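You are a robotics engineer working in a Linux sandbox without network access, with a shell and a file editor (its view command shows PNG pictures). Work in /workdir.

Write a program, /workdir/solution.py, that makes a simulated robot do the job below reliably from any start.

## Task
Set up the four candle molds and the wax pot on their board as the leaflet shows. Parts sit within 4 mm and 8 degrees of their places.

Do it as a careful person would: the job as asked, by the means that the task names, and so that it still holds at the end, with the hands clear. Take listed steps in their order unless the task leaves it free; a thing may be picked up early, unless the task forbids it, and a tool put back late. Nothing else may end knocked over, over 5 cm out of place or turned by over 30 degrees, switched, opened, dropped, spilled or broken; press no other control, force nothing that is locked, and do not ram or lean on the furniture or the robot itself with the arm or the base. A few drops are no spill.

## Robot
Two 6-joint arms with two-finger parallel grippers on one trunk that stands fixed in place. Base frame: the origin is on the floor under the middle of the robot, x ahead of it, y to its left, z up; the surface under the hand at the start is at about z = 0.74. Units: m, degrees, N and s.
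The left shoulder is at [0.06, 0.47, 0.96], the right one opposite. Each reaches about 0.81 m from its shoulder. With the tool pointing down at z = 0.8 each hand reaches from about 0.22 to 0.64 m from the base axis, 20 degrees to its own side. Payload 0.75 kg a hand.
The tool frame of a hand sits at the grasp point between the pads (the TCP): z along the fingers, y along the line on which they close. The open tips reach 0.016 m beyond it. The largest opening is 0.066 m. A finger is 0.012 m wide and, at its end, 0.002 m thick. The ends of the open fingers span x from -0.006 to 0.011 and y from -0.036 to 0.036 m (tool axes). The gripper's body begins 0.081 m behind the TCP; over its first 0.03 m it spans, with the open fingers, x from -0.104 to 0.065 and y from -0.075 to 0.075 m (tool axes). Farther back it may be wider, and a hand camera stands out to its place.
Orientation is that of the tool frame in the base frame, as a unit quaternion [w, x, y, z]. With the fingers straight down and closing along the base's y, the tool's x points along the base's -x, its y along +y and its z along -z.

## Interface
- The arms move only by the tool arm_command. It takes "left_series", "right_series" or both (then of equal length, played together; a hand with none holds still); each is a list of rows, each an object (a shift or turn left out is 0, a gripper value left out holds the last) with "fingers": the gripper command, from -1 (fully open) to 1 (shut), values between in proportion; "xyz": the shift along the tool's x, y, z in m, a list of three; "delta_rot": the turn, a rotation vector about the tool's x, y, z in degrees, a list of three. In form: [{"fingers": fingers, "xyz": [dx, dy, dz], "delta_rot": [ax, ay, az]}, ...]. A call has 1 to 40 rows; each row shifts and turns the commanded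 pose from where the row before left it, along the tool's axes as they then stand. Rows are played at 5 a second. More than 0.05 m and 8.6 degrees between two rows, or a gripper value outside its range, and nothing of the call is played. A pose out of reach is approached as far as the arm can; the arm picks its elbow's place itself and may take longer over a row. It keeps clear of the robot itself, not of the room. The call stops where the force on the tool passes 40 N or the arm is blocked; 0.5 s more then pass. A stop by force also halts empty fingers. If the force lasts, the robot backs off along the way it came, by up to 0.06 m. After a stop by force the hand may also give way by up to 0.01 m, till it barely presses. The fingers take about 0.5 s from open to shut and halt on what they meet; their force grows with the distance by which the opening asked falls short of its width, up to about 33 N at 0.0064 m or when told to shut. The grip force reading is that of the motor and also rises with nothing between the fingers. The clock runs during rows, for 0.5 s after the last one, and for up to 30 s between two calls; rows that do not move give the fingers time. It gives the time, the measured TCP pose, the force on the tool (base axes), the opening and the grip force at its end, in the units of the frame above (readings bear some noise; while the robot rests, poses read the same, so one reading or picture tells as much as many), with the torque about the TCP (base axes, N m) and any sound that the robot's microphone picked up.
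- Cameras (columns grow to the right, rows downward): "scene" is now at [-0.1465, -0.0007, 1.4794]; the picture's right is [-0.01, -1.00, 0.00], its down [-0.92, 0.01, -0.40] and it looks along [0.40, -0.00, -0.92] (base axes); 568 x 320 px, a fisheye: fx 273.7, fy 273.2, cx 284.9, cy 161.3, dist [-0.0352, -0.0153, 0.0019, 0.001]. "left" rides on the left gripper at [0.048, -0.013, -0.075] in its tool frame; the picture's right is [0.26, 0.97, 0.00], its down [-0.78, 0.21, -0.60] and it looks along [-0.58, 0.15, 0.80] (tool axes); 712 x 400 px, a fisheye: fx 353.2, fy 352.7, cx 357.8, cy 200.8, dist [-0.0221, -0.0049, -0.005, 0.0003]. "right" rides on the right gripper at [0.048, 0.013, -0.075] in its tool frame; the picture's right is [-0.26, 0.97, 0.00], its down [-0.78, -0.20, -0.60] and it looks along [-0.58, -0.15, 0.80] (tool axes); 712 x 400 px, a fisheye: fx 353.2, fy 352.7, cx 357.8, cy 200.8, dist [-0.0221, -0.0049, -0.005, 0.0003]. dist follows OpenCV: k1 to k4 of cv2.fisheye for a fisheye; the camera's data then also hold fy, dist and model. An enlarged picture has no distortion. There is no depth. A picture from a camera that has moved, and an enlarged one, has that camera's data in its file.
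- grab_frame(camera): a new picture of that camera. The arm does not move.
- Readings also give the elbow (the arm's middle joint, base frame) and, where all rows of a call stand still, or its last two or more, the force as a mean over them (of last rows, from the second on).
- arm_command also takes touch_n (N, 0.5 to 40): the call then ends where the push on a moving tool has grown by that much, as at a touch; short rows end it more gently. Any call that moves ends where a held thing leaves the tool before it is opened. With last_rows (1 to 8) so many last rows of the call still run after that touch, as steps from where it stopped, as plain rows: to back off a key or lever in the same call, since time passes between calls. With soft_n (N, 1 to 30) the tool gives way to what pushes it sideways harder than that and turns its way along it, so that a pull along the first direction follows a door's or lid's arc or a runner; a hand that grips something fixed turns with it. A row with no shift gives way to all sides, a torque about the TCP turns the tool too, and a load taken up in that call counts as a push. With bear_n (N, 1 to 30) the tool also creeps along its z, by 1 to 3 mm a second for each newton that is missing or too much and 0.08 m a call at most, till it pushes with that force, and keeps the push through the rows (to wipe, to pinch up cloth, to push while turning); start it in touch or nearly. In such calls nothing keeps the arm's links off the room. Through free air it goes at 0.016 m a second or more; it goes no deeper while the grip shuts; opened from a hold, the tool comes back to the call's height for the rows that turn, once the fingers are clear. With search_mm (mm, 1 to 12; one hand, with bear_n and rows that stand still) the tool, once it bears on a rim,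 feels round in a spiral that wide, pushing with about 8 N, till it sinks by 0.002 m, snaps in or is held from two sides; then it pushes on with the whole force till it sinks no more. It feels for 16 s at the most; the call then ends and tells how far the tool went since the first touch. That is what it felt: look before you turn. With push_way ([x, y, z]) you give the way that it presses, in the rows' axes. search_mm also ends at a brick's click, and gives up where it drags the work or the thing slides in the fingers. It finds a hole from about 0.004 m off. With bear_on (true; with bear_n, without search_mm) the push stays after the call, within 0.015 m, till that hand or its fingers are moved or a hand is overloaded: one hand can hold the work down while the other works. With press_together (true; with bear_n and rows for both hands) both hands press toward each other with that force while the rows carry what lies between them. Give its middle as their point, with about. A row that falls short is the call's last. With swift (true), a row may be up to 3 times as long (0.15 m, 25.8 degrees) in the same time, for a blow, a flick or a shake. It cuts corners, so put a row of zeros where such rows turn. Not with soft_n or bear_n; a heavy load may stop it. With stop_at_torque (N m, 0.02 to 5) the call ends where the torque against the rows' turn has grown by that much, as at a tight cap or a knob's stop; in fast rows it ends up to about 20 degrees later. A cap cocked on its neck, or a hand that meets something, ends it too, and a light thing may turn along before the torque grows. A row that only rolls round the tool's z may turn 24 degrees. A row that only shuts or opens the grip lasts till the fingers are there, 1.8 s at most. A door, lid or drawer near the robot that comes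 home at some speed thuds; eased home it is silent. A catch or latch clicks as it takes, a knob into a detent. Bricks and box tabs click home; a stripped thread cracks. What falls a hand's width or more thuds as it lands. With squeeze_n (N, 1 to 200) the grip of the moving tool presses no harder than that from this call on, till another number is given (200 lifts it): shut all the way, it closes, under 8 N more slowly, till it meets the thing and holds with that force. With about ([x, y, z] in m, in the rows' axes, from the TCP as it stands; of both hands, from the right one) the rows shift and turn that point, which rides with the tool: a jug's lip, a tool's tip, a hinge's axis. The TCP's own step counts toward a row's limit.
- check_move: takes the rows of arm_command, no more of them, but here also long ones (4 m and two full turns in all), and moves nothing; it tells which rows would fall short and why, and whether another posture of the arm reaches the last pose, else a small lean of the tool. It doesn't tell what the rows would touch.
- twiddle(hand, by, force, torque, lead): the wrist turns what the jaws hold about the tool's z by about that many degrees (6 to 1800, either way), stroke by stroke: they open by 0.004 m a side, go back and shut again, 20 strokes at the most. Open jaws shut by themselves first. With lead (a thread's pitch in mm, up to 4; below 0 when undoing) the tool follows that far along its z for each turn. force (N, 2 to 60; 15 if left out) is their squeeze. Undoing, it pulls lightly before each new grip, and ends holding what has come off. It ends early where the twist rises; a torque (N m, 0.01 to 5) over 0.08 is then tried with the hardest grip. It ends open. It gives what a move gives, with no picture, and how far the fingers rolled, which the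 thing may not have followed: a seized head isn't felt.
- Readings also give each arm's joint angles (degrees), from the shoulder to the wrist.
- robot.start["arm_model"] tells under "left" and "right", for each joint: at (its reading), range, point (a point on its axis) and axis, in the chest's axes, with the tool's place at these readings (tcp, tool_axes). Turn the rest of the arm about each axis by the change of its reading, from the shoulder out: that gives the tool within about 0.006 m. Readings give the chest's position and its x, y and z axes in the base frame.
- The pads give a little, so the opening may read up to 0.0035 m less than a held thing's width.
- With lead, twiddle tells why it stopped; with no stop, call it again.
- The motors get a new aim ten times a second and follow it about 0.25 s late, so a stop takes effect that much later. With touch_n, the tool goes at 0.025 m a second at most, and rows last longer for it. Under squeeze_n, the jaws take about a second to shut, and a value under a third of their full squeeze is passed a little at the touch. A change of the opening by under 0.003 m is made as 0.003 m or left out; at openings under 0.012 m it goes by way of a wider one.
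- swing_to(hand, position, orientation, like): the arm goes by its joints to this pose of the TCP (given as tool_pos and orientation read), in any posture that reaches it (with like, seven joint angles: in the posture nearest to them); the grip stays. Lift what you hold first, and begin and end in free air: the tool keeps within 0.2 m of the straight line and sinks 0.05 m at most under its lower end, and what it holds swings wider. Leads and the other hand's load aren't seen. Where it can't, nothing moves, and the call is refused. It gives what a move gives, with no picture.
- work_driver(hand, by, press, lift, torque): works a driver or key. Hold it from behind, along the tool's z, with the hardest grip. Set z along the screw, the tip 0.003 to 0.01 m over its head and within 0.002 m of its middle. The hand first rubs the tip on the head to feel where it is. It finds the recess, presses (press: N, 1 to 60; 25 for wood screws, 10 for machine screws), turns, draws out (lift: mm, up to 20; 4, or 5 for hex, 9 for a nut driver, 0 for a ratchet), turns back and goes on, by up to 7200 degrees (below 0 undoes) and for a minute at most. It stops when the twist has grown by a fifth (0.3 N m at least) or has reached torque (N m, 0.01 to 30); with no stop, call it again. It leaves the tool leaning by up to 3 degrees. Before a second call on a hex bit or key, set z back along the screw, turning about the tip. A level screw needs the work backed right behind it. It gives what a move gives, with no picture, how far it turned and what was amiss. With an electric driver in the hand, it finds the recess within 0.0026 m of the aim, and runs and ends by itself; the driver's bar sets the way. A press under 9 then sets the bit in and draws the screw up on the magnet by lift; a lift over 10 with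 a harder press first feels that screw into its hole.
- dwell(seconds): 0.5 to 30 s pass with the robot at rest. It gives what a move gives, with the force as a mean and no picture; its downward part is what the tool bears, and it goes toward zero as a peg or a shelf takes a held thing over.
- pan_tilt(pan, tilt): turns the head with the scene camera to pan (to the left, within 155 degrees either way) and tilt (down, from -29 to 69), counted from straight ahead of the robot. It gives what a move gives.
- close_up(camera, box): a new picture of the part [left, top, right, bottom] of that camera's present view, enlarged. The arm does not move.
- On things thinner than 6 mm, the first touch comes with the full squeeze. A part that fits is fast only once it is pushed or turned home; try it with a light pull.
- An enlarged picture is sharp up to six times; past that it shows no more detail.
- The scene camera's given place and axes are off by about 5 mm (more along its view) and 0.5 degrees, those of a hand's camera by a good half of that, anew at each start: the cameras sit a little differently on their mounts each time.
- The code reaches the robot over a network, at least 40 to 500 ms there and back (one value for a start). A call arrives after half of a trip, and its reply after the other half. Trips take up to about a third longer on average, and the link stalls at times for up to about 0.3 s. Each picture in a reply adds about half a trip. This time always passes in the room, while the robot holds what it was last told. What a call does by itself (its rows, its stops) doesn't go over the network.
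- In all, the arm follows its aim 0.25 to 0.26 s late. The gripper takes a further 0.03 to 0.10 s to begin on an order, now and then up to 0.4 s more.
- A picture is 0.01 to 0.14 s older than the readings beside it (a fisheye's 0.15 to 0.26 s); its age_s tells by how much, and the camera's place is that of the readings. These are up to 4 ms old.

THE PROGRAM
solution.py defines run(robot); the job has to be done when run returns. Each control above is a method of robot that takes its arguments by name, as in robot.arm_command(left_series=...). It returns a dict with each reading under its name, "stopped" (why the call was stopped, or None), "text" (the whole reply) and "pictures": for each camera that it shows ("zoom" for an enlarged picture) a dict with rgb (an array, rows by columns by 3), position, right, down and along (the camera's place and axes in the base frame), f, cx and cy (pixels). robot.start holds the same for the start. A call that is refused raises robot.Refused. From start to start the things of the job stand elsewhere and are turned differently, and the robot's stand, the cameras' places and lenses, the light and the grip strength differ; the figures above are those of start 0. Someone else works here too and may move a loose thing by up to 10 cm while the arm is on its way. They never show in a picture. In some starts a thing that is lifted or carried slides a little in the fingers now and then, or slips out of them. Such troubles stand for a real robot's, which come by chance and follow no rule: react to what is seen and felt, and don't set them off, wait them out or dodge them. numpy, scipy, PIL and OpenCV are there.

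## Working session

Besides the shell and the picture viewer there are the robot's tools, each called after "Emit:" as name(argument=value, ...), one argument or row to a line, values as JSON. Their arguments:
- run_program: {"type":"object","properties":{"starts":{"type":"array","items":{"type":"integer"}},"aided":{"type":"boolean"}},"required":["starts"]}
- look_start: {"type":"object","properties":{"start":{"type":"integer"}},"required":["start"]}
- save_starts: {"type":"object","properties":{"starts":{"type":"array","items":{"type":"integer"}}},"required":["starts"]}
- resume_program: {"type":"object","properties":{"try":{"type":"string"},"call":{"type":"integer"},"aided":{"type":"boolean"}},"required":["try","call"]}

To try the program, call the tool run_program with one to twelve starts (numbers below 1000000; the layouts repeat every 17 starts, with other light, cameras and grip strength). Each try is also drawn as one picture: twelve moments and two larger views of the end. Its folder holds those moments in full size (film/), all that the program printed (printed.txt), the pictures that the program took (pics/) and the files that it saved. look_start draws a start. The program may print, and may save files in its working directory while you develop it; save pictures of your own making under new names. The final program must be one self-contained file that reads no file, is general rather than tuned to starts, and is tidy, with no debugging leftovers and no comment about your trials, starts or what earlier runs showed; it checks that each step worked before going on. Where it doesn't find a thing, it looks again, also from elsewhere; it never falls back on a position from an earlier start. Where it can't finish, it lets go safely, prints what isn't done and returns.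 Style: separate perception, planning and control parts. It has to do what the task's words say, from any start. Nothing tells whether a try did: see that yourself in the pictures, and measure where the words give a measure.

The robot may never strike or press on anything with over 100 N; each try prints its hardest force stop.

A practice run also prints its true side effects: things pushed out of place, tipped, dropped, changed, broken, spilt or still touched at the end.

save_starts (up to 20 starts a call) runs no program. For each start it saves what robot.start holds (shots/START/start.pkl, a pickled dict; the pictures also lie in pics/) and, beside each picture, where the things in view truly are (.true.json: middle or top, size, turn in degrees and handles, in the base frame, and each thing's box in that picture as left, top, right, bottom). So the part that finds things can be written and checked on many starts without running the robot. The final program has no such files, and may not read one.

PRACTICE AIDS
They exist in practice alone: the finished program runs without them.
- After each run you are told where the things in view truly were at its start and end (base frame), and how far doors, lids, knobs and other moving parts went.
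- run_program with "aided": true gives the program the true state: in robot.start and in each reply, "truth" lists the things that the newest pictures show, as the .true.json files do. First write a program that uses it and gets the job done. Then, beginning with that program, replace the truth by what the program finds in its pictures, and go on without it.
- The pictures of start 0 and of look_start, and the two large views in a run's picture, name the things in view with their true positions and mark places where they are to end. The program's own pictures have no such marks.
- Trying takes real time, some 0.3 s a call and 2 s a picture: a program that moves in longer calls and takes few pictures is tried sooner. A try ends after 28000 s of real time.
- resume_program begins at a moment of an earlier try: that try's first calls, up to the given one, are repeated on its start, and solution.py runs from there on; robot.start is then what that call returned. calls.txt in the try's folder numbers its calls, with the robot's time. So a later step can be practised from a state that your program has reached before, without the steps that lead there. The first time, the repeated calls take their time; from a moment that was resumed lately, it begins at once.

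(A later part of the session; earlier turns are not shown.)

```bash
cd /workdir; cat src/31_search.py src/32_eyes.py
```

```text
# ======================================================================================================================
# Perception: searching the table
# ======================================================================================================================

WHOLE_TABLE = np.array([(0.2, -0.7), (0.85, 0.7)])


class Thing(Body):
    """A thing of some kind. While it is lost, its pose is the last one known.

    Its berths are the poses on other things in which it has sat, or was about to. If it has fallen, it may lie anyhow.
    """

    def __init__(self, kind, local, base=None, lost=False):
        super().__init__(local, kind.shape, base)
        self.kind, self.lost, self.handled, self.fell_from = kind, lost, False, None
        self.berths = {base: local} if base else {}

    def fall(self):
        self.put_on(None)
        self.lost, self.fell_from = True, self.pose

    def middle(self):
        return carry(self.pose, self.shape.middle)

    def corners(self):
        return carry(self.pose, self.shape.corners)

    def skin(self):
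        return carry(self.pose, self.shape.skin)

    def distance(self, points):
        return self.shape.distance(carry(inverse(self.pose), points))

    def overlaps(self, other):
        return np.linalg.norm(self.middle() - other.middle()) < 24 * MM or other.distance(self.skin()).min() < -1.5 * MM


def likely_spots(view, shape, area, stride, known):
    """Points in an area that are free of known things and where the picture has the shape's colour nearby."""
    spots = np.stack(np.meshgrid(*map(np.arange, *area, (stride, stride))), axis=-1).reshape(-1, 2)
    spots = np.c_[spots, np.full(len(spots), TABLE_Z + min(shape.size[2] / 2, 12 * MM))]
    seen = carry(inverse(view.camera.pose), spots)
    keep, radius = view.contains(seen), shape.size[:2].min() / 2
    if shape.colour:
        to_colour = cv2.distanceTransform(1 - cv2.medianBlur(view.mask(shape.colour), 3), cv2.DIST_L2, 3)
        x, y = np.clip(view.project(seen), 0, view.size - 1).astype(int).T
        keep &= to_colour[y, x] * seen[:, 2] / view.focal < 0.7 * radius + stride
    spots = spots[keep]
    for other in known:
        spots = spots[other.distance(spots) > min(0.7 * radius, 12 * MM)]
    return spots[:, :2]


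def rough_poses(view, kind, rest, area, stride, known):
    """Poses of a thing, resting as given, on a grid over an area, and their agreement with the picture."""
    camera, shape, poses, scores = view.camera, kind.shape, [np.zeros((0, 4, 4))], [np.zeros(0)]
    spots = likely_spots(view, shape, area, stride, known)
    cells, cell_of = np.unique((spots / (50 * stride)).round(), axis=0, return_inverse=True)
    folds = kind.folds if lean_of(rest) < 0.1 else 1
    turns = int(4 * shape.size.max() / 2 / stride / folds) if folds else 1
    for cell in range(len(cells)):
        here = spots[cell_of.ravel() == cell]
        blur = 0.7 * stride * view.focal / np.linalg.norm(np.r_[here.mean(axis=0), TABLE_Z] - camera.pose[:3, 3])
        for yaw in np.arange(turns) * 2 * np.pi / turns / max(folds, 1):
            typical = upright(*here.mean(axis=0), TABLE_Z, yaw) @ rest
            tried = np.tile(typical, (len(here), 1, 1))
            tried[:, :2, 3] += here - here.mean(axis=0)
            edges = shape.edges(carry(inverse(typical), camera.pose[:3, 3]), 150)
            agreement = view.agreement(*edges, tried, shape.colour, blur)
            best = np.argsort(-agreement)[:30]
            poses.append(tried[best])
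            scores.append(agreement[best])
    return np.vstack(poses), np.concatenate(scores)


def turn_handle(view, pot):
    """Turns a pot about its axis to where its handle is seen."""
    def seen(turned):
        handle = Sighting(view, Body(turned, HANDLE), [Body(turned, POT_BODY)])
        return (handle.support() - 0.3) * len(handle.points)

    pot.pose = max((nudged(pot.pose, (0, 0, 0, 0, 0, turn * DEG)) for turn in range(0, 360, 4)), key=seen)


def search(views, kind, count, known, area=WHOLE_TABLE, tips=(0,)):
    """Up to count things of a kind that rest on the table apart from the known ones, each with its merit."""
    stride, guesses, found = np.clip(kind.shape.size.max() / 22, 3 * MM, 12 * MM), [], []
    for view, tip in itertools.product(views, tips):
        poses, scores = rough_poses(view, kind, kind.resting(pose(turn=(tip * DEG, 0, 0))), area, stride, known)
        for _ in range(2 * count + 3 if len(scores) else 0):
            best = poses[scores.argmax()]
            guesses.append((scores.max(), view, Thing(kind, best)))
            turned = np.abs(poses[:, :3, :3] - best[:3, :3]).max(axis=(1, 2)) > 0.5
            scores[(np.linalg.norm(poses[:, :3, 3] - best[:3, 3], axis=1) < 4 * stride) & ~turned] = 0
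    for _, view, thing in sorted(guesses, key=lambda guess: -guess[0])[:3 * count + 4]:
        sighting = Sighting(view, thing, known)
        fit([sighting], {thing: sliding(thing, 2 * stride / MM, 10)}, (stride, 0.6 * stride, 0.4 * stride))
        found.append((sighting.merit(), sighting))
    chosen = {}
    for merit, sighting in sorted(found, key=lambda pair: -pair[0]):
        thing = sighting.thing
        if len(chosen) < count and not any(thing.overlaps(other) for other in [*known, *chosen]):
            if kind is POT:
                turn_handle(sighting.view, thing)
                fit([sighting], {thing: sliding(thing, 1, 5)})
            chosen[thing] = merit
    return chosen


def tumbles(kind, stride):
    """Rotations of a thing in all the ways that it can lie, so fine that its ends move by about a stride."""
    length, breadth = kind.shape.size.max() / 2, kind.shape.size[:2].max() / 2
    spins = np.linspace(0, 2 * np.pi / kind.folds, int(2 * np.pi * breadth / stride / kind.folds) + 1, False) if kind.folds else (0,)
    for tip in np.arange(0, (max(kind.tips) or 30) * DEG + 2 * stride / length, stride / length).clip(0, np.pi):
        for way in np.linspace(0, 2 * np.pi, int(2 * np.pi * np.sin(tip) * length / stride) + 1, False):
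            yield from (rotation((tip * np.cos(way), tip * np.sin(way), 0)) @ rotation((0, 0, spin)) for spin in spins)


def landings(thing, known, stride):
    """For each way that a fallen thing may be turned, its poses when it is let down on what lies round about."""
    centre, cell, cells = thing.fell_from[:3, 3], 3 * MM, 70
    cloud = np.vstack([other.skin() for other in known])
    cloud = cloud[(np.abs(cloud - centre)[:, :2] < cells * cell).all(axis=1)]
    heights = np.full((2 * cells + 1,) * 2, TABLE_Z, np.float32)
    np.maximum.at(heights, tuple(((cloud - centre)[:, :2] / cell + cells).round().astype(int).T), cloud[:, 2])
    heights = cv2.morphologyEx(heights, cv2.MORPH_CLOSE, np.ones((5, 5), np.uint8))
    shifts = grid(np.full(2, 0.07), np.full(2, stride))
    shifts, skin = shifts[np.linalg.norm(shifts, axis=1) < 0.07], thing.shape.skin[::len(thing.shape.skin) // 150 + 1]
    for turn in tumbles(thing.kind, stride):
        points = skin @ turn.T
        under = sample(heights, (shifts[:, None] + points[:, :2])[..., ::-1] / cell + cells)
        poses = np.tile(pose(turn=turn), (len(shifts), 1, 1))
        poses[:, :3, 3] = np.c_[centre[:2] + shifts, (under - points[:, 2]).max(axis=1)]
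        yield poses


def search_fallen(views, blockers, thing, known):
    """The merit and pose of a fallen thing, from pictures taken from several sides with what hides things in each."""
    shape, centre, stride = thing.shape, thing.fell_from[:3, 3], np.clip(thing.shape.size.max() / 12, 5 * MM, 8 * MM)

    def best_of(poses):
        scores = -0.4 * np.linalg.norm(poses[:, :2, 3] - centre[:2], axis=1)
        for view in views:
            eye = view.camera.pose[:3, 3]
            edges = shape.edges(carry(inverse(poses[len(poses) // 2]), eye), 150)
            scores += view.agreement(*edges, poses, shape.colour, 0.7 * stride * view.focal / np.linalg.norm(eye - centre)) / len(views)
        return scores.max(), poses[scores.argmax()]

    def refined(guess, play, expected=False):
        trial = Thing(thing.kind, guess)
        sightings, pivot = [Sighting(view, trial, hiding) for view, hiding in zip(views, blockers)], pose(trial.middle())
        trial.pose = sweep(sightings, pivot, play, 1.5 * MM, 2000) @ guess
        fit(sightings, {trial: Doubt(trial, pivot, play)}, (2 * MM, 1.2 * MM, 0.8 * MM))
        found, merits = trial.pose, []
        for sighting in sightings:
            fit([sighting], {trial: Doubt(trial, pose(trial.middle()), spread(1, 0.5))}, (1.5 * MM, 0.7 * MM))
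            merits.append(sighting.merit(expected))
            trial.pose = found
        taken = any(np.linalg.norm(trial.middle() - other.middle()) < 10 * MM for other in known if other.kind is thing.kind)
        return 0.0 if taken else np.mean(sorted(merits)[-2:]), found

    scores, poses = map(np.array, zip(*map(best_of, landings(thing, known, stride))))
    outlines = (poses[:, :3, :3] * shape.size / 2).reshape(-1, 9), (poses @ np.r_[shape.middle, 1])[:, :3]
    guesses = list(poses[peaks(np.hstack(outlines), scores, 2 * stride, 12)])
    berths = [base.pose @ local for base, local in thing.berths.items()]
    guesses += [best_of(np.array([raised(berth, height) for height in np.arange(0, 0.1, 0.004)]))[1] for berth in berths]
    return max([refined(guess, spread(8, 12)) for guess in guesses] + [refined(berth, spread(2, 2), True) for berth in berths],
               key=lambda pair: pair[0])
# ======================================================================================================================
# Perception: keeping track of the scene
# ======================================================================================================================

INVENTORY = [RACK, BLOCK, POT, SEAL, COLLAR, BRIDGE] + [SHORT_PIN] * 3 + [BAR] * 3 + [MOLD] * 3
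PANEL_FACE = np.array(list(itertools.product((-15, 0, 15), (0,), (80, 90)))) * MM
STRIPS = ((0.16, 0.66), (-0.28, 0.32), (-0.64, -0.14))
HEAD_TURNS = ((0, 50), (8, 60), (-8, 42))
LEAST_MERIT = 0.44
PLAY_IN = {RACK: spread((7, 1.5, 0.4), (3, 0.5, 1)), BLOCK: spread((1.5, 1.5, 0.4), (3, 3, 1))}
PLAYS_IN_HAND = (spread((2, 0.7, 1.5), (2, 6, 2.5)), spread((8, 0.7, 14), (2, 25, 2.5)),
                 spread((20, 0.7, 25), (2, 60, 2.5)), spread((3, 4, 4), (40, 6, 2.5)))
PLAYS_IN_SEAT = spread((2, 2, 1), (3, 3, 5)), spread((3, 3, 4), (4, 6, 5)), spread((6, 6, 10), (10, 10, 20))


class Trouble(Exception):
    """A step didn't work."""


class Scene:
    """What is known of the things on the table."""

    def __init__(self):
        self.board, self.leaflet = Thing(BOARD, np.eye(4), lost=True), Thing(LEAFLET, upright(0.76, 0, TABLE_Z))
        self.all = [self.board, self.leaflet] + [Thing(kind, np.eye(4), lost=True) for kind in INVENTORY]
        self.placed, self.footprints = {}, []

    def things(self):
        return [thing for thing in self.all if not thing.lost and not (isinstance(thing.base, Thing) and thing.base.lost)]

    def lost(self):
        return [thing for thing in self.all if thing.lost]

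    def loose(self, kind):
        return [thing for thing in self.things() if thing.kind is kind and thing not in self.placed.values()]

    def seat(self, place):
        return self.board.pose @ place.seat

    def cloud(self, without=None):
        return np.vstack([thing.skin() for thing in self.things() if thing is not without])


class Eyes:
    """Takes pictures and brings the scene and the arms' calibrations up to date with them.

    Once a hand's camera is calibrated, its pose is taken as it is reckoned, and what it sees is moved to match.
    """

    def __init__(self, link, scene):
        self.link, self.scene, self.head = link, scene, None
        self.lenses = {name: Lens(picture) for name, picture in link.readings["pictures"].items()}

    def view(self, name, camera, points, margin):
        box = self.lenses[name].box_round(carry(inverse(camera.pose), points), margin)
        return View(self.link.call("close_up", camera=name, box=box)["pictures"]["zoom"], camera)

    def hand_view(self, arm, points, margin):
        """A picture of the points from a hand's camera, and all that may hide something in it."""
        camera = Body(arm.pose @ arm.mount)
        fingers = Body(inverse(arm.mount), fingers_shape(round(arm.width(), 3)), camera)
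        return self.view(arm.side, camera, points, margin), [*self.scene.things(), fingers]

    def survey(self):
        """Looks for all lost things from the head, which turns another way if it doesn't find the board."""
        for pan, tilt in HEAD_TURNS:
            turned = self.head is None
            if turned:
                self.link.call("pan_tilt", pan=pan, tilt=tilt)
                self.head = Body(camera_pose(self.link.call("grab_frame", camera="scene")["pictures"]["scene"]))
            views = [self.view("scene", self.head, np.array(list(itertools.product((0.24, 0.78), ys, (0.74, 0.8)))), 0)
                     for ys in STRIPS]
            if self.scene.board.lost:
                self.find_board(views, turned)
            if not self.scene.board.lost:
                if turned:
                    self.find_leaflet(views[1])
                return self.find_lost(views)
            self.head = None
        raise Trouble("the board isn't to be seen")

    def scan(self, arm, spot):
        """Looks for all lost things round a spot from a hand."""
        self.find_lost([self.hand_view(arm, square_round(spot, 0.15), 0)[0]])

    def find_board(self, views, with_head):
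        board = self.scene.board
        for found in search(views[1:2], BOARD, 1, []):
            board.pose = found.pose
        doubts = {board: sliding(board, 20, 5)}
        if with_head:
            doubts[self.head] = Doubt(self.head, self.head.pose, spread((4, 4, 7), 0.5))
        sightings = [Sighting(view, board, self.scene.placed.values()) for view in views]
        fit(sightings, doubts, (4 * MM, 2 * MM, 1 * MM))
        board.lost = sightings[1].merit() < LEAST_MERIT

    def find_leaflet(self, view):
        leaflet = self.scene.leaflet
        sighting = Sighting(view, leaflet)
        leaflet.pose = sweep([sighting], leaflet.pose, spread((160, 250, 0), (0, 0, 30)), 8 * MM, 30000) @ leaflet.pose
        fit([sighting], {leaflet: sliding(leaflet, 20, 5)}, (10 * MM, 5 * MM, 3 * MM))

    def find_lost(self, views):
        """Looks for lost things on the table: for one that was handled, near where it was and also lying over."""
        scene = self.scene
        for kind in dict.fromkeys(thing.kind for thing in scene.lost()):
            lost = [thing for thing in scene.lost() if thing.kind is kind]
            where = (lost[0].pose[:2, 3] + [[-0.2], [0.2]], kind.tips) if lost[0].handled else ()
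            for thing, (found, merit) in zip(lost, search(views, kind, len(lost), scene.things(), *where).items()):
                if merit > LEAST_MERIT:
                    thing.base, thing.local, thing.lost = None, found.pose, False
                    thing.fell_from = found.pose if lean_of(found.pose) > 0.1 else None
                    scene.footprints.append(thing.pose[:2, 3])
                    self.fill_holder(views, thing)

    def find_fallen(self, part, looks):
        """Looks for a fallen part in pictures from several sides, each with what may hide something in it."""
        merit, found = search_fallen(*zip(*looks), part, self.scene.things())
        if merit > LEAST_MERIT:
            part.pose, part.lost = found, False

    def fill_holder(self, views, holder):
        """Adds the long pin to its block and the panels to their rack; the narrow panels are the dark ones."""
        known = {thing.kind for thing in self.scene.all}
        if holder.kind is BLOCK and LONG_PIN not in known:
            self.scene.all.append(Thing(LONG_PIN, pose((0, 0, 4 * MM)), holder))
        if holder.kind is RACK and WIDE_PANEL not in known:
            slots = sorted((pose((0, y * MM, 4 * MM)) for y in RACK_SLOTS),
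                           key=lambda slot: brightness(views, carry(holder.pose @ slot, PANEL_FACE)))
            self.scene.all += [Thing(kind, slot, holder) for kind, slot in zip([NARROW_PANEL] * 2 + [WIDE_PANEL] * 2, slots)]

    def find_mount(self, arm):
        """Measures where the hand's camera sits, from how it sees the open fingers."""
        camera, fingers = Body(arm.mount), Body(np.eye(4), finger_edges(WIDEST))
        sighting = Sighting(self.view(arm.side, camera, fingers.shape.points[::8] * (1, 0.5, 1), 200), fingers)
        doubts = {camera: Doubt(camera, camera.pose, spread(3, 0.3))}
        camera.pose = inverse(sweep([sighting], np.eye(4), spread(9, 0))) @ camera.pose
        fit([sighting], doubts, (1 * MM, 0.5 * MM, 0.3 * MM))
        if sighting.support() < 0.8:
            raise Trouble(f"the {arm.side} camera doesn't see its fingers")
        arm.mount, arm.mount_measured = camera.pose, True

    def calibrate(self, arm):
        """Learns from a look at the board, if that shows it well, how far the arm's readings are off."""
        board = self.scene.board
        view, blockers = self.hand_view(arm, carry(board.pose, board.shape.points[::20]), 200)
        camera, sighting = view.camera, Sighting(view, board, blockers)
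        turn = np.clip(3 * np.linalg.norm(arm.calibration.deviations(arm.angles())[3:]) / DEG, 2.5, 9)
        camera.pose = inverse(sweep([sighting], camera.pose, spread(0, turn), 3 * MM, 30000)) @ camera.pose
        sighting.pick_edges()
        if len(sighting.points) > 100:
            pivot = pose(carry(board.pose, sighting.points.mean(axis=0)))
            camera.pose = inverse(sweep([sighting], pivot, spread((9, 9, 12), (2, 2, 1)), 1 * MM, 30000)) @ camera.pose
            covariance = fit([sighting], {camera: Doubt(camera, camera.pose, spread(15, 4))},
                             (3 * MM, 2 * MM, 1.2 * MM, 0.7 * MM, 0.4 * MM))[camera]
            if sighting.support() > 0.7:
                to_tool = step_transfer(inverse(arm.mount))
                arm.calibration.learn(arm.angles(), camera.pose @ inverse(arm.mount), to_tool @ covariance @ to_tool.T)

    def find_base(self, view, blockers, base, spot):
        """Finds the board or a holder near its known pose, if enough of it is in the picture."""
        known, base.pose = base.pose, upright(*base.pose[:2, 3], TABLE_Z, yaw_of(base.pose))
        sighting, (shift, turn) = Sighting(view, base, blockers), (4, 0.8) if base.kind is BOARD else (10, 6)
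        if len(sighting.points) < 60:
            base.pose = known
        elif sighting.find(pose(spot), *plays_on_table(shift, turn)) < 0.35:
            base.lost = True
            raise Trouble(f"the {base.kind.name} isn't where it was")

    def find_part(self, arm, part):
        """Finds a part near its known pose, from the hand that is to take it."""
        holder = part.base if isinstance(part.base, Thing) else None
        shown = [part, holder] if holder else [part]
        view, blockers = self.hand_view(arm, np.vstack([thing.corners() for thing in shown]), 60 / len(shown) ** 2)
        if holder:
            self.find_base(view, blockers, holder, part.pose[:3, 3])
            pivot, plays = part.pose, (PLAY_IN[holder.kind], spread((9, 4, 8), 7))
        elif part.base or part.fell_from is not None:
            pivot, plays = pose(part.middle()), (spread(5, 3), spread(10, 6))
        else:
            pivot, plays = pose(part.pose[:3, 3]), plays_on_table(14, 10 if part.kind.folds else 0)
        if Sighting(view, part, blockers).find(pivot, *plays) < 0.4:
            if holder:
                part.fall()
            part.lost = not part.base
            raise Trouble(f"the {part.kind.name} isn't where it was")

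    def find_load(self, arm, view, blockers):
        """Finds how the part sits in the fingers: much as it was taken hold of, unless it has plainly slid."""
        load, before, tips = arm.load, arm.load.local, pose(FINGER_TIP)
        load.local = arm.first_hold
        if Sighting(view, load, blockers).find(arm.pose @ tips, *PLAYS_IN_HAND) < 0.35:
            load.local = before
            raise Trouble(f"the {load.kind.name} isn't in the hand as it should be")
        slide, turn = apart(inverse(arm.first_hold) @ tips, inverse(load.local) @ tips)
        if slide > 3 * MM or turn > 7 * DEG:
            arm.first_hold = load.local
        if slide > 12 * MM or turn > 12 * DEG:
            raise Trouble(f"the {load.kind.name} has slid far in the fingers")

    def check_load(self, arm):
        self.find_load(arm, *self.hand_view(arm, arm.load.corners(), 50))

    def watch(self, arm, spot, guides, free, pressed):
        """Finds the board round a spot and the parts that are in the given places on it.

        It also finds how the load is held: always if that is free, and as far as it shows if it has been pressed.
        """
        parts = [self.scene.placed[guide] for guide in guides]
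        points = np.vstack([square_round(spot, 0.06), *(part.corners() for part in (*parts, arm.load))])
        view, blockers = self.hand_view(arm, points, 25)
        if free:
            self.find_load(arm, view, blockers)
        elif pressed:
            Sighting(view, arm.load, blockers).follow(arm.pose @ pose(FINGER_TIP), PLAYS_IN_HAND[0])
        self.find_base(view, blockers, self.scene.board, spot)
        for part in parts:
            Sighting(view, part, blockers).follow(part.pose, spread((1.5, 1.5, 0.5), (2, 2, 3)))

    def find_seated(self, arm, part):
        """Finds a part that has been let go at its berth on the board; gives the support."""
        part.local = part.berths[self.scene.board]
        spot = part.pose[:3, 3]
        view, blockers = self.hand_view(arm, np.vstack([part.corners(), square_round(spot, 0.05)]), 25)
        self.find_base(view, blockers, self.scene.board, spot)
        return Sighting(view, part, blockers).find(part.pose, *PLAYS_IN_SEAT)


def square_round(spot, half):
    return spot + half * np.c_[QUADRANTS, np.zeros(4)]


def plays_on_table(shift, turn):
    """How far a thing on the table may seem to be off: first with the camera's height taken as known, then not."""
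    return spread((shift, shift, 1.2), (0.3, 0.3, turn)), spread((shift + 3, shift + 3, 8), (1, 1, turn))


def brightness(views, points):
    view = max(views, key=lambda view: view.contains(carry(inverse(view.camera.pose), points)).sum())
    return np.median(sample(view.rgb, view.project(carry(inverse(view.camera.pose), points))[None]).mean(axis=2))
```

```bash
cd /workdir; cat src/60_control.py src/70_job.py
```

```text
# ======================================================================================================================
# Control
# ======================================================================================================================


class Link:
    """The robot, with its newest readings."""

    def __init__(self, robot):
        self.robot, self.readings = robot, dict(robot.start)

    def call(self, name, **arguments):
        try:
            reply = getattr(self.robot, name)(**arguments)
        except self.robot.Refused as refusal:
            raise Trouble(f"{name} was refused: {refusal}") from refusal
        self.readings.update(reply)
        return reply


class Arm:
    """Moves a soft arm to given joint readings by aiming past its sag and friction, and works its fingers."""
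    SOFTNESS = np.array([0.13, 0.155, 0.135, 0.6, 0.5, 0.5]) * DEG      # per newton metre
    FRICTION = np.array([0.12, 0.1, 0.1, 0.13, 0.18, 0.2]) * DEG
    LOADED_FRICTION = np.array([0, 0.1, 0.085, 0.1, 0.1, 0]) * DEG      # per newton metre
    SLIGHTEST = np.array([0.015, 0.02, 0.03, 0.05, 0.05, 0.1]) * DEG

    def __init__(self, link, side):
        self.link, self.side, self.chain = link, side, Chain(link.readings, side)
        self.mount = inverse(tool_pose(link.readings, side)) @ camera_pose(link.readings["pictures"][side])
        self.calibration, self.aim, self.trim, self.opening = Calibration(self.chain), None, np.zeros(6), WIDEST
        self.mount_measured, self.mishaps = False, []
        self.load = self.grip = self.first_hold = None

    def angles(self):
        return self.chain.solve(tool_pose(self.link.readings, self.side))

    def width(self):
        return max(0.0, self.link.readings[self.side + "_width"])

    def stretch_to(self, points):
        return np.linalg.norm(points[..., :2] - self.chain.shoulder[:2], axis=-1)

    def outward_and_sideways(self):
        x, y = unit(self.pose[:2, 3] - self.chain.shoulder[:2])
        return np.array([(x, y, 0), (-y, x, 0)])

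    def upward_force(self):
        return self.link.readings[self.side + "_wrist_force"][2]

    @property
    def pose(self):
        """Where the tool truly is."""
        return self.calibration.forward(self.angles())

    def skin(self):
        return carry(self.pose, hand_shape(round(max(self.width(), self.opening) + 10 * MM, 3)).skin)

    def pose_for(self, where):
        """The tool's pose that brings its load to this one."""
        return where @ inverse(self.load.local)

    def aim_for(self, angles, heading):
        """The pose to command so that the joints come to these angles, each moving up, down or not at all."""
        torques = self.chain.weight_torques(angles)
        lead = heading * (self.FRICTION + self.LOADED_FRICTION * np.abs(torques))
        return self.chain.forward(angles - self.SOFTNESS * torques + lead + self.trim)

    def command(self, rows):
        aim, self.aim = self.aim, None
        for first in range(0, len(rows), 40):
            reply = self.link.call("arm_command", **{self.side + "_series": rows[first:first + 40]})
            if reply["stopped"]:
                raise Trouble(reply["stopped"])
            if "out of reach" in reply["text"]:
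                raise Trouble(f"the {self.side} arm fell short")
        self.aim = aim

    def take_aim(self):
        """Sets the commanded pose, which no reading tells, to a known one where the arm is."""
        aim = self.aim_for(self.angles(), np.zeros(6))
        position, (x, y, z, w) = aim[:3, 3].round(3), Rotation.from_matrix(aim[:3, :3]).as_quat().round(3).tolist()
        try:
            self.link.call("swing_to", hand=self.side, position=position.tolist(), orientation=[w, x, y, z],
                           like=self.link.readings[self.side + "_joint angles"])
            self.aim = pose(position, Rotation.from_quat([x, y, z, w]).as_matrix())
        except Trouble:
            self.aim = tool_pose(self.link.readings, self.side)

    def play(self, aims):
        """Commands the poses one after another, in steps that are rounded as the robot takes them."""
        if self.aim is None:
            self.take_aim()
        rows = []
        for aim in aims:
            for left in range(int(max(np.divide(apart(self.aim, aim), (0.049, 8.5 * DEG)))) + 1, 0, -1):
                step = step_between(self.aim, aim) / left
                shift, turn = step[:3].round(4), (step[3:] / DEG).round(2)
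                rows.append({"xyz": shift.tolist(), "delta_rot": turn.tolist()})
                self.aim = nudged(self.aim, np.r_[shift, turn * DEG])
        self.command(rows)

    def eased(self, knots, pace):
        """Joint angles for the rows of a move through the knots that starts and ends gently."""
        tools = [self.chain.forward(angles) for angles in knots]
        lengths = np.cumsum([0] + [max(*np.divide(apart(*pair), (0.034, 7 * DEG)), 1e-6) for pair in zip(tools, tools[1:])])
        times = np.linspace(0, 1, int(1.5 * lengths[-1] / pace) + 2)[1:]
        return np.transpose([np.interp(times ** 2 * (3 - 2 * times) * lengths[-1], lengths, joint) for joint in knots.T])

    def follow(self, sections, pace=1.0, free=True):
        """Moves through sections of joint angles and comes to rest, which takes a stretched arm longer.

        In free air it learns from how far each joint ends off.
        """
        path = [self.angles()]
        for section in sections:
            if len(section):
                path.extend(self.eased(np.vstack([path[-1], section]), pace))
        headings, reached = np.zeros((len(path), 6)), path[0]
        for i, angles in enumerate(path[1:], 1):
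            moves = np.abs(angles - reached) > self.SLIGHTEST
            headings[i], reached = np.where(moves, np.sign(angles - reached), headings[i - 1]), np.where(moves, angles, reached)
        aims = [self.aim_for(angles, heading) for angles, heading in zip(path[1:], headings[1:])]
        stretched = path[-1][2] < 45 * DEG
        self.play(aims + aims[-1:] * 2 + [self.aim_for(path[-1], np.zeros(6))] * (4 if stretched else 1))
        if free:
            short = np.clip(path[-1] - self.angles(), -0.4 * DEG, 0.4 * DEG)
            self.trim = np.clip(self.trim + 0.1 * short, -0.5 * DEG, 0.5 * DEG)

    def move(self, tool, pace=0.5, free=True):
        """Moves the tool on a straight line."""
        start = self.pose
        step = step_between(start, tool)
        shares = np.linspace(0, 1, int(np.linalg.norm(step[:3]) / 0.01) + 2)[1:]
        path = np.array([self.calibration.solve(nudged(start, step * share)) for share in shares])
        if not (np.isfinite(path).all() and (path > self.chain.low).all() and (path < self.chain.high).all()):
            raise Trouble(f"the {self.side} arm doesn't reach there")
        self.follow([path], pace, free)

    def miss(self, tool, point):
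        """How far the hand is from a pose, mainly by the level distance at a point of the tool's frame."""
        now = self.pose
        return np.linalg.norm(np.r_[(carry(now, point) - carry(tool, point)) * (1, 1, 0.4), 0.02 * apart(now, tool)[1]])

    def settle(self, tool, point, tolerance, free=True):
        """Repeats the move to a pose till the hand is near enough, asking a little less each time."""
        for attempt in range(10):
            if self.miss(tool, point) > tolerance + attempt * 0.1 * MM:
                self.move(tool, free=free)

    def set_fingers(self, opening):
        if opening != self.opening:
            self.opening = opening
            self.command([{"fingers": 1 - 2 * opening / WIDEST}])
# ======================================================================================================================
# The job
# ======================================================================================================================

PARKED = np.array([-21, -18.5, 115.5, 0, 83, -21]) * DEG
# Outward from the shoulder and sideways. An arm that presses down slides outward, so most of them are short.
TRIED_OFFSETS = np.array([(-0.4, 0), (-0.9, 0), (-0.4, 0.9), (-0.4, -0.9), (0.6, 0), (-1.4, 0.8), (-1.4, -0.8), (0, 0)]) * MM
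SCAN_SPOTS = np.array(list(itertools.product((0.34, 0.55), (-0.42, -0.14, 0.14, 0.42), (TABLE_Z,))))
CLEAR_HEIGHT = 0.98
INSPECTION_HEIGHT = 0.17
MOST_ATTEMPTS = 8


class Job:
    def __init__(self, robot):
        self.link, self.scene, self.places = Link(robot), Scene(), leaflet_steps()
        self.arms = [Arm(self.link, side) for side in ("left", "right")]
        self.eyes, self.planner = Eyes(self.link, self.scene), Planner(self.scene, self.arms)

    def run(self):
        for task in (self.work, self.withdraw):
            try:
                task()
            except Trouble as trouble:
                print(f"Giving up: {trouble}.")
        undone = Counter(place.kind.name for place in self.places if place not in self.scene.placed)
        print("Not in place: " + ", ".join(f"{count} x {name}" for name, count in undone.items()) if undone
              else "All parts are in place.")

    def work(self):
        while len(self.scene.placed) < len(self.places):
            self.next_step()

    def next_step(self):
        """Fills the next place. After a setback it takes stock and tries again, in other postures where it can."""
        setbacks, upset = 0, False
        for arm in self.arms:
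            arm.mishaps.clear()
        for _ in range(MOST_ATTEMPTS):
            try:
                if upset:
                    self.recover()
                self.get_bearings(setbacks)
                upset = False
                if self.fill(self.planner.next_place(self.places), setbacks):
                    return
            except Trouble as trouble:
                print(f"Setback: {trouble}.")
                setbacks, upset = setbacks + 1, True
                for arm in self.arms:
                    arm.mishaps.append(arm.angles())
        raise Trouble("too many setbacks")

    def withdraw(self):
        """Puts down what is still held and takes the hands away."""
        self.free_hands()
        for arm in self.arms:
            if arm.load:
                self.put_down(arm)
            self.park(arm)

    def free_hands(self):
        """Notes what has slipped from the fingers, and takes the empty hands away."""
        self.link.call("dwell", seconds=1)
        for arm in self.arms:
            if arm.load and arm.width() < 1.5 * MM:
                arm.load.fall()
                arm.load = None
            if not arm.load and not is_parked(arm):
                arm.set_fingers(max(arm.opening, arm.width()))
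                with suppress(Trouble):
                    arm.move(backed(arm.pose, 30 * MM))
                self.park(arm)

    def recover(self):
        """Frees the hands after a setback. One that holds a part rises with it and takes the grip as it now is."""
        self.free_hands()
        for arm in self.arms:
            if arm.load:
                self.travel(arm, climb(arm, arm.angles(), CLEAR_HEIGHT)[-1])
                self.eyes.check_load(arm)
                arm.grip = Grip(inverse(arm.load.local), arm.grip.width, arm.grip.opening, 0)

    def get_bearings(self, setbacks):
        """Finds out what isn't known: where the cameras sit, where the things are and how the arms' readings are off."""
        for arm in self.arms:
            if not arm.mount_measured:
                self.travel(arm, PARKED + np.array([0, 0, 0, 0, 0, 20 * DEG]) * setbacks)
                self.eyes.find_mount(arm)
        for part in self.scene.lost():
            if part.fell_from is not None:
                self.look_round(part)
        if self.scene.board.lost or (self.scene.lost() and setbacks % 3 < 2):
            for arm in self.arms:
                self.park(arm)
            self.eyes.survey()
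        for arm in self.arms[::-1]:
            self.calibrate(arm)
        if self.scene.lost():
            self.comb_table(self.scene.lost()[0].pose[:3, 3])

    def calibrate(self, arm):
        tried = []
        while len(arm.calibration.samples) < 5:
            if len(tried) == 10:
                self.scene.board.lost = True
                raise Trouble(f"the {arm.side} camera doesn't find the board")
            tried.append(self.planner.calibration_posture(arm, tried))
            self.go(arm, arm.calibration.forward(tried[-1]))
            self.eyes.calibrate(arm)

    def look_round(self, part):
        """Looks for a fallen part from several sides."""
        spot, looks = part.fell_from[:3, 3] - (0, 0, 0.02), []
        arm = self.planner.nearest_arm(spot)
        arm.set_fingers(WIDEST)
        for angles in self.planner.postures_round(arm, spot):
            self.go(arm, arm.calibration.forward(angles))
            looks.append(self.eyes.hand_view(arm, square_round(spot, 0.1), 0))
        if looks:
            self.eyes.find_fallen(part, looks)

    def comb_table(self, last_seen):
        """Looks for lost things from the hands, outward from where one was last seen."""
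        for spot in sorted(SCAN_SPOTS, key=lambda spot: np.linalg.norm(spot - last_seen)):
            arm = self.planner.nearest_arm(spot)
            if self.scene.lost() and not arm.load and self.look_at(arm, spot, 0.26):
                self.eyes.scan(arm, spot)

    def look_at(self, arm, spot, height):
        """Brings a hand's camera to a height above a spot; tells whether it could."""
        postures = self.planner.viewing_postures(arm, [spot], [height])
        if postures:
            self.go(arm, arm.calibration.forward(postures[0]))
        return bool(postures)

    def travel(self, arm, angles):
        arm.follow(self.planner.route(arm, angles), 0.6 if arm.load else 1.0)

    def park(self, arm):
        if not is_parked(arm):
            self.travel(arm, PARKED)

    def go(self, arm, tool, alone=True):
        """Brings a hand to a pose over the top of everything; if alone, with the other hand out of the way."""
        for other in self.arms:
            if other is not arm and alone:
                self.park(other)
        angles = arm.calibration.solve(tool)
        if not np.isfinite(angles).all():
            raise Trouble(f"the {arm.side} arm doesn't reach there")
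        self.travel(arm, angles)

    def fill(self, place, setbacks):
        """Brings a part to a place, or as far as a spot on the table on the way there; tells whether it has arrived."""
        for part in self.planner.parts_for(place, self.places):
            if self.has_fallen_into(part, place):
                arm = self.planner.nearest_arm(part.middle())
                part.put_on(self.scene.board)
                self.look_at(arm, part.middle(), INSPECTION_HEIGHT)
                return self.confirm(arm, part, place, setbacks)
            if plan := self.planner.plan(part, place, setbacks):
                self.carry_out(plan, part, place)
                return plan.arrives and self.confirm(plan.put.arm, part, place, setbacks)
            if part.base in self.arms:
                return self.put_down(part.base)
        raise Trouble(f"no {place.kind.name} is to be seen that a hand can bring to its place")

    def has_fallen_into(self, part, place):
        return (part.fell_from is not None and self.scene.board in part.berths
                and part.kind.is_near(part.pose, self.scene.seat(place)))

    def carry_out(self, plan, part, place):
        arm, seat = plan.put.arm, inverse(self.scene.board.pose) @ plan.put.where
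        if not plan.take.arm.load:
            self.take(plan.take, part)
        for giving, taking in plan.meetings:
            self.hand_over(giving, taking)
        if plan.arrives:
            self.insert(arm, seat, place)
        else:
            self.go(arm, arm.pose_for(raised(plan.put.where, HOVER)))
            self.eyes.check_load(arm)
            self.set_down(arm, plan.put.where)

    def confirm(self, arm, part, place, setbacks):
        """Checks that a part is all the way down in its place, in doubt with a second look from higher up."""
        seat, slack = part.berths[self.scene.board], (2.5 + 0.6 * setbacks) * MM
        support = self.eyes.find_seated(arm, part)
        if (support < 0.65 or not sits(part, seat, slack)) and self.look_at(arm, part.middle(), INSPECTION_HEIGHT):
            support = self.eyes.find_seated(arm, part)
        if support > 0.4 and sits(part, seat, slack):
            self.scene.placed[place] = part
            print(f"Placed a {part.kind.name}.")
            return True
        part.fall()
        if support > 0.75:
            part.lost, part.berths = False, {}
        raise Trouble(f"the {part.kind.name} doesn't sit in its place")

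    def close_on(self, arm, grip, part):
        """Goes in from the stand-off and shuts the fingers on the part, which they centre and square up."""
        tool, tips = part.pose @ grip.tool, pose(FINGER_TIP)
        arm.settle(backed(tool, STAND_OFF / 2), FINGER_TIP, 1.2 * MM)
        arm.move(tool, 0.3)
        arm.settle(tool, FINGER_TIP, 0.8 * MM)
        if arm.miss(tool, FINGER_TIP) > 5 * MM:
            raise Trouble(f"the fingers don't get round the {part.kind.name}")
        arm.set_fingers(0.0)
        if not max(1.5 * MM, grip.width - 4.5 * MM) < arm.width() < grip.width + 2.5 * MM:
            arm.set_fingers(grip.opening)
            raise Trouble(f"the fingers missed the {part.kind.name}")
        off = step_between(tips, inverse(arm.pose) @ tool @ tips) * (1, 0, 1, 0, 1, 0)
        arm.load, arm.grip, arm.first_hold = part, grip, nudged(tips, off) @ inverse(grip.tool @ tips)
        part.base, part.local, part.fell_from = arm, arm.first_hold, None

    def take(self, stance, part):
        arm, part.pose, part.handled = stance.arm, stance.where, True
        arm.set_fingers(stance.grip.opening)
        self.go(arm, backed(stance.tool(), STAND_OFF))
        self.eyes.find_part(arm, part)
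        self.close_on(arm, stance.grip, part)
        arm.move(raised(arm.pose, LIFT), 0.25, free=False)
        self.eyes.check_load(arm)

    def let_go(self, arm):
        arm.load = None
        arm.set_fingers(arm.grip.opening)
        arm.move(backed(arm.pose, STAND_OFF), 0.4)

    def hand_over(self, giving, taking):
        giver, taker, part = giving.arm, taking.arm, giving.arm.load
        self.go(giver, giver.pose_for(giving.where))
        self.eyes.check_load(giver)
        giver.first_hold = part.local = part.local @ inverse(giving.where) @ taking.where
        taker.set_fingers(taking.grip.opening)
        self.go(taker, backed(part.pose @ taking.grip.tool, STAND_OFF), alone=False)
        self.eyes.find_part(taker, part)
        self.close_on(taker, taking.grip, part)
        self.let_go(giver)
        giver.move(backed(giver.pose, STAND_OFF))
        self.park(giver)
        self.eyes.check_load(taker)

    def set_down(self, arm, where):
        self.lower(arm, where, 0)
        arm.load.base, arm.load.local = None, shifted(where, (arm.load.pose - where)[:3, 3] * (1, 1, 0))
        self.let_go(arm)

    def put_down(self, arm):
        """Gets rid of a load that can't be taken any farther as it is held. It may topple once it is let go."""
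        part, where = arm.load, self.planner.resting_place(arm)
        self.go(arm, arm.pose_for(raised(where, HOVER)))
        self.set_down(arm, where)
        part.fall()

    def lower(self, arm, seat, end):
        """Lowers the load in growing strides to a height above a seat, or till something bears it; gives its height."""
        height = aimed = arm.load.pose[2, 3] - seat[2, 3]
        stride, unloaded = 8 * MM, arm.upward_force()
        while height > end + 1.5 * MM:
            goal = (end or -2.5 * MM) if aimed > end else aimed - 3 * MM
            aimed, stride = aimed - stride if aimed - stride > goal + 2 * MM else goal, min(stride + 2 * MM, 16 * MM)
            arm.move(arm.pose_for(raised(seat, aimed)), 0.2, free=False)
            height = arm.load.pose[2, 3] - seat[2, 3]
            if height - aimed > (2.5 if arm.upward_force() > unloaded + 4.5 else 9) * MM:
                break
        return height

    def line_up(self, arm, seat, gates, gate, height, attempt):
        """Brings the load's foot to a height just above a gate, and gives the seat as it has to be aimed for there."""
        board, free = self.scene.board, gate == max(gates)
        for _ in range(3):
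            self.eyes.watch(arm, raised(board.pose @ seat, gate)[:3, 3], gates[gate], free, attempt > 0)
            goal = board.pose @ shifted(seat, self.planner.guides_offset(gates[gate]))
            goal = shifted(goal, TRIED_OFFSETS[attempt] @ arm.outward_and_sideways())
            tool, foot = arm.pose_for(raised(goal, height)), arm.load.local[:3, 3]
            near = arm.miss(tool, foot) < 2.5 * MM or not free
            arm.settle(tool, foot, (0.6 if near else 1.5) * MM, free)
            if near:
                break
        return goal

    def pass_gate(self, arm, seat, gates, gate):
        """Lowers the load through a gate to the next one or to its seat, trying to each side where it is held up."""
        end, rim = max((other + 3 * MM for other in gates if other < gate), default=0), gate
        for attempt in range(len(TRIED_OFFSETS)):
            goal = self.line_up(arm, seat, gates, gate, rim + 3 * MM, attempt)
            height = self.lower(arm, goal, end)
            if height < end + np.clip(0.4 * (gate - end), (1.9 + 0.3 * attempt) * MM, 8 * MM):
                return
            rim = max(gate, height)
            arm.move(arm.pose_for(raised(goal, rim + 4 * MM)), free=False)
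        raise Trouble(f"the {arm.load.kind.name} doesn't go in")

    def insert(self, arm, seat, place):
        """Puts the load into a place; the seat is that of the place, turned or canted as the load is to go in."""
        board, part = self.scene.board, arm.load
        self.go(arm, arm.pose_for(raised(board.pose @ seat, max(place.gates) + HOVER)))
        part.berths[board] = part.kind.nearest_alike(place.seat, seat)
        for gate in sorted(place.gates, reverse=True):
            self.pass_gate(arm, seat, place.gates, gate)
        part.put_on(board)
        self.let_go(arm)


def sits(part, seat, slack):
    """Whether a part is near a seat on its base, with no corner higher than it belongs by more than the slack."""
    rise = carry(part.local, part.shape.corners)[:, 2] - carry(seat, part.shape.corners)[:, 2]
    return part.kind.is_near(part.local, seat) and rise.max() < slack


def is_parked(arm):
    return np.abs(arm.angles() - PARKED).max() < 5 * DEG


def run(robot):
    Job(robot).run()
```

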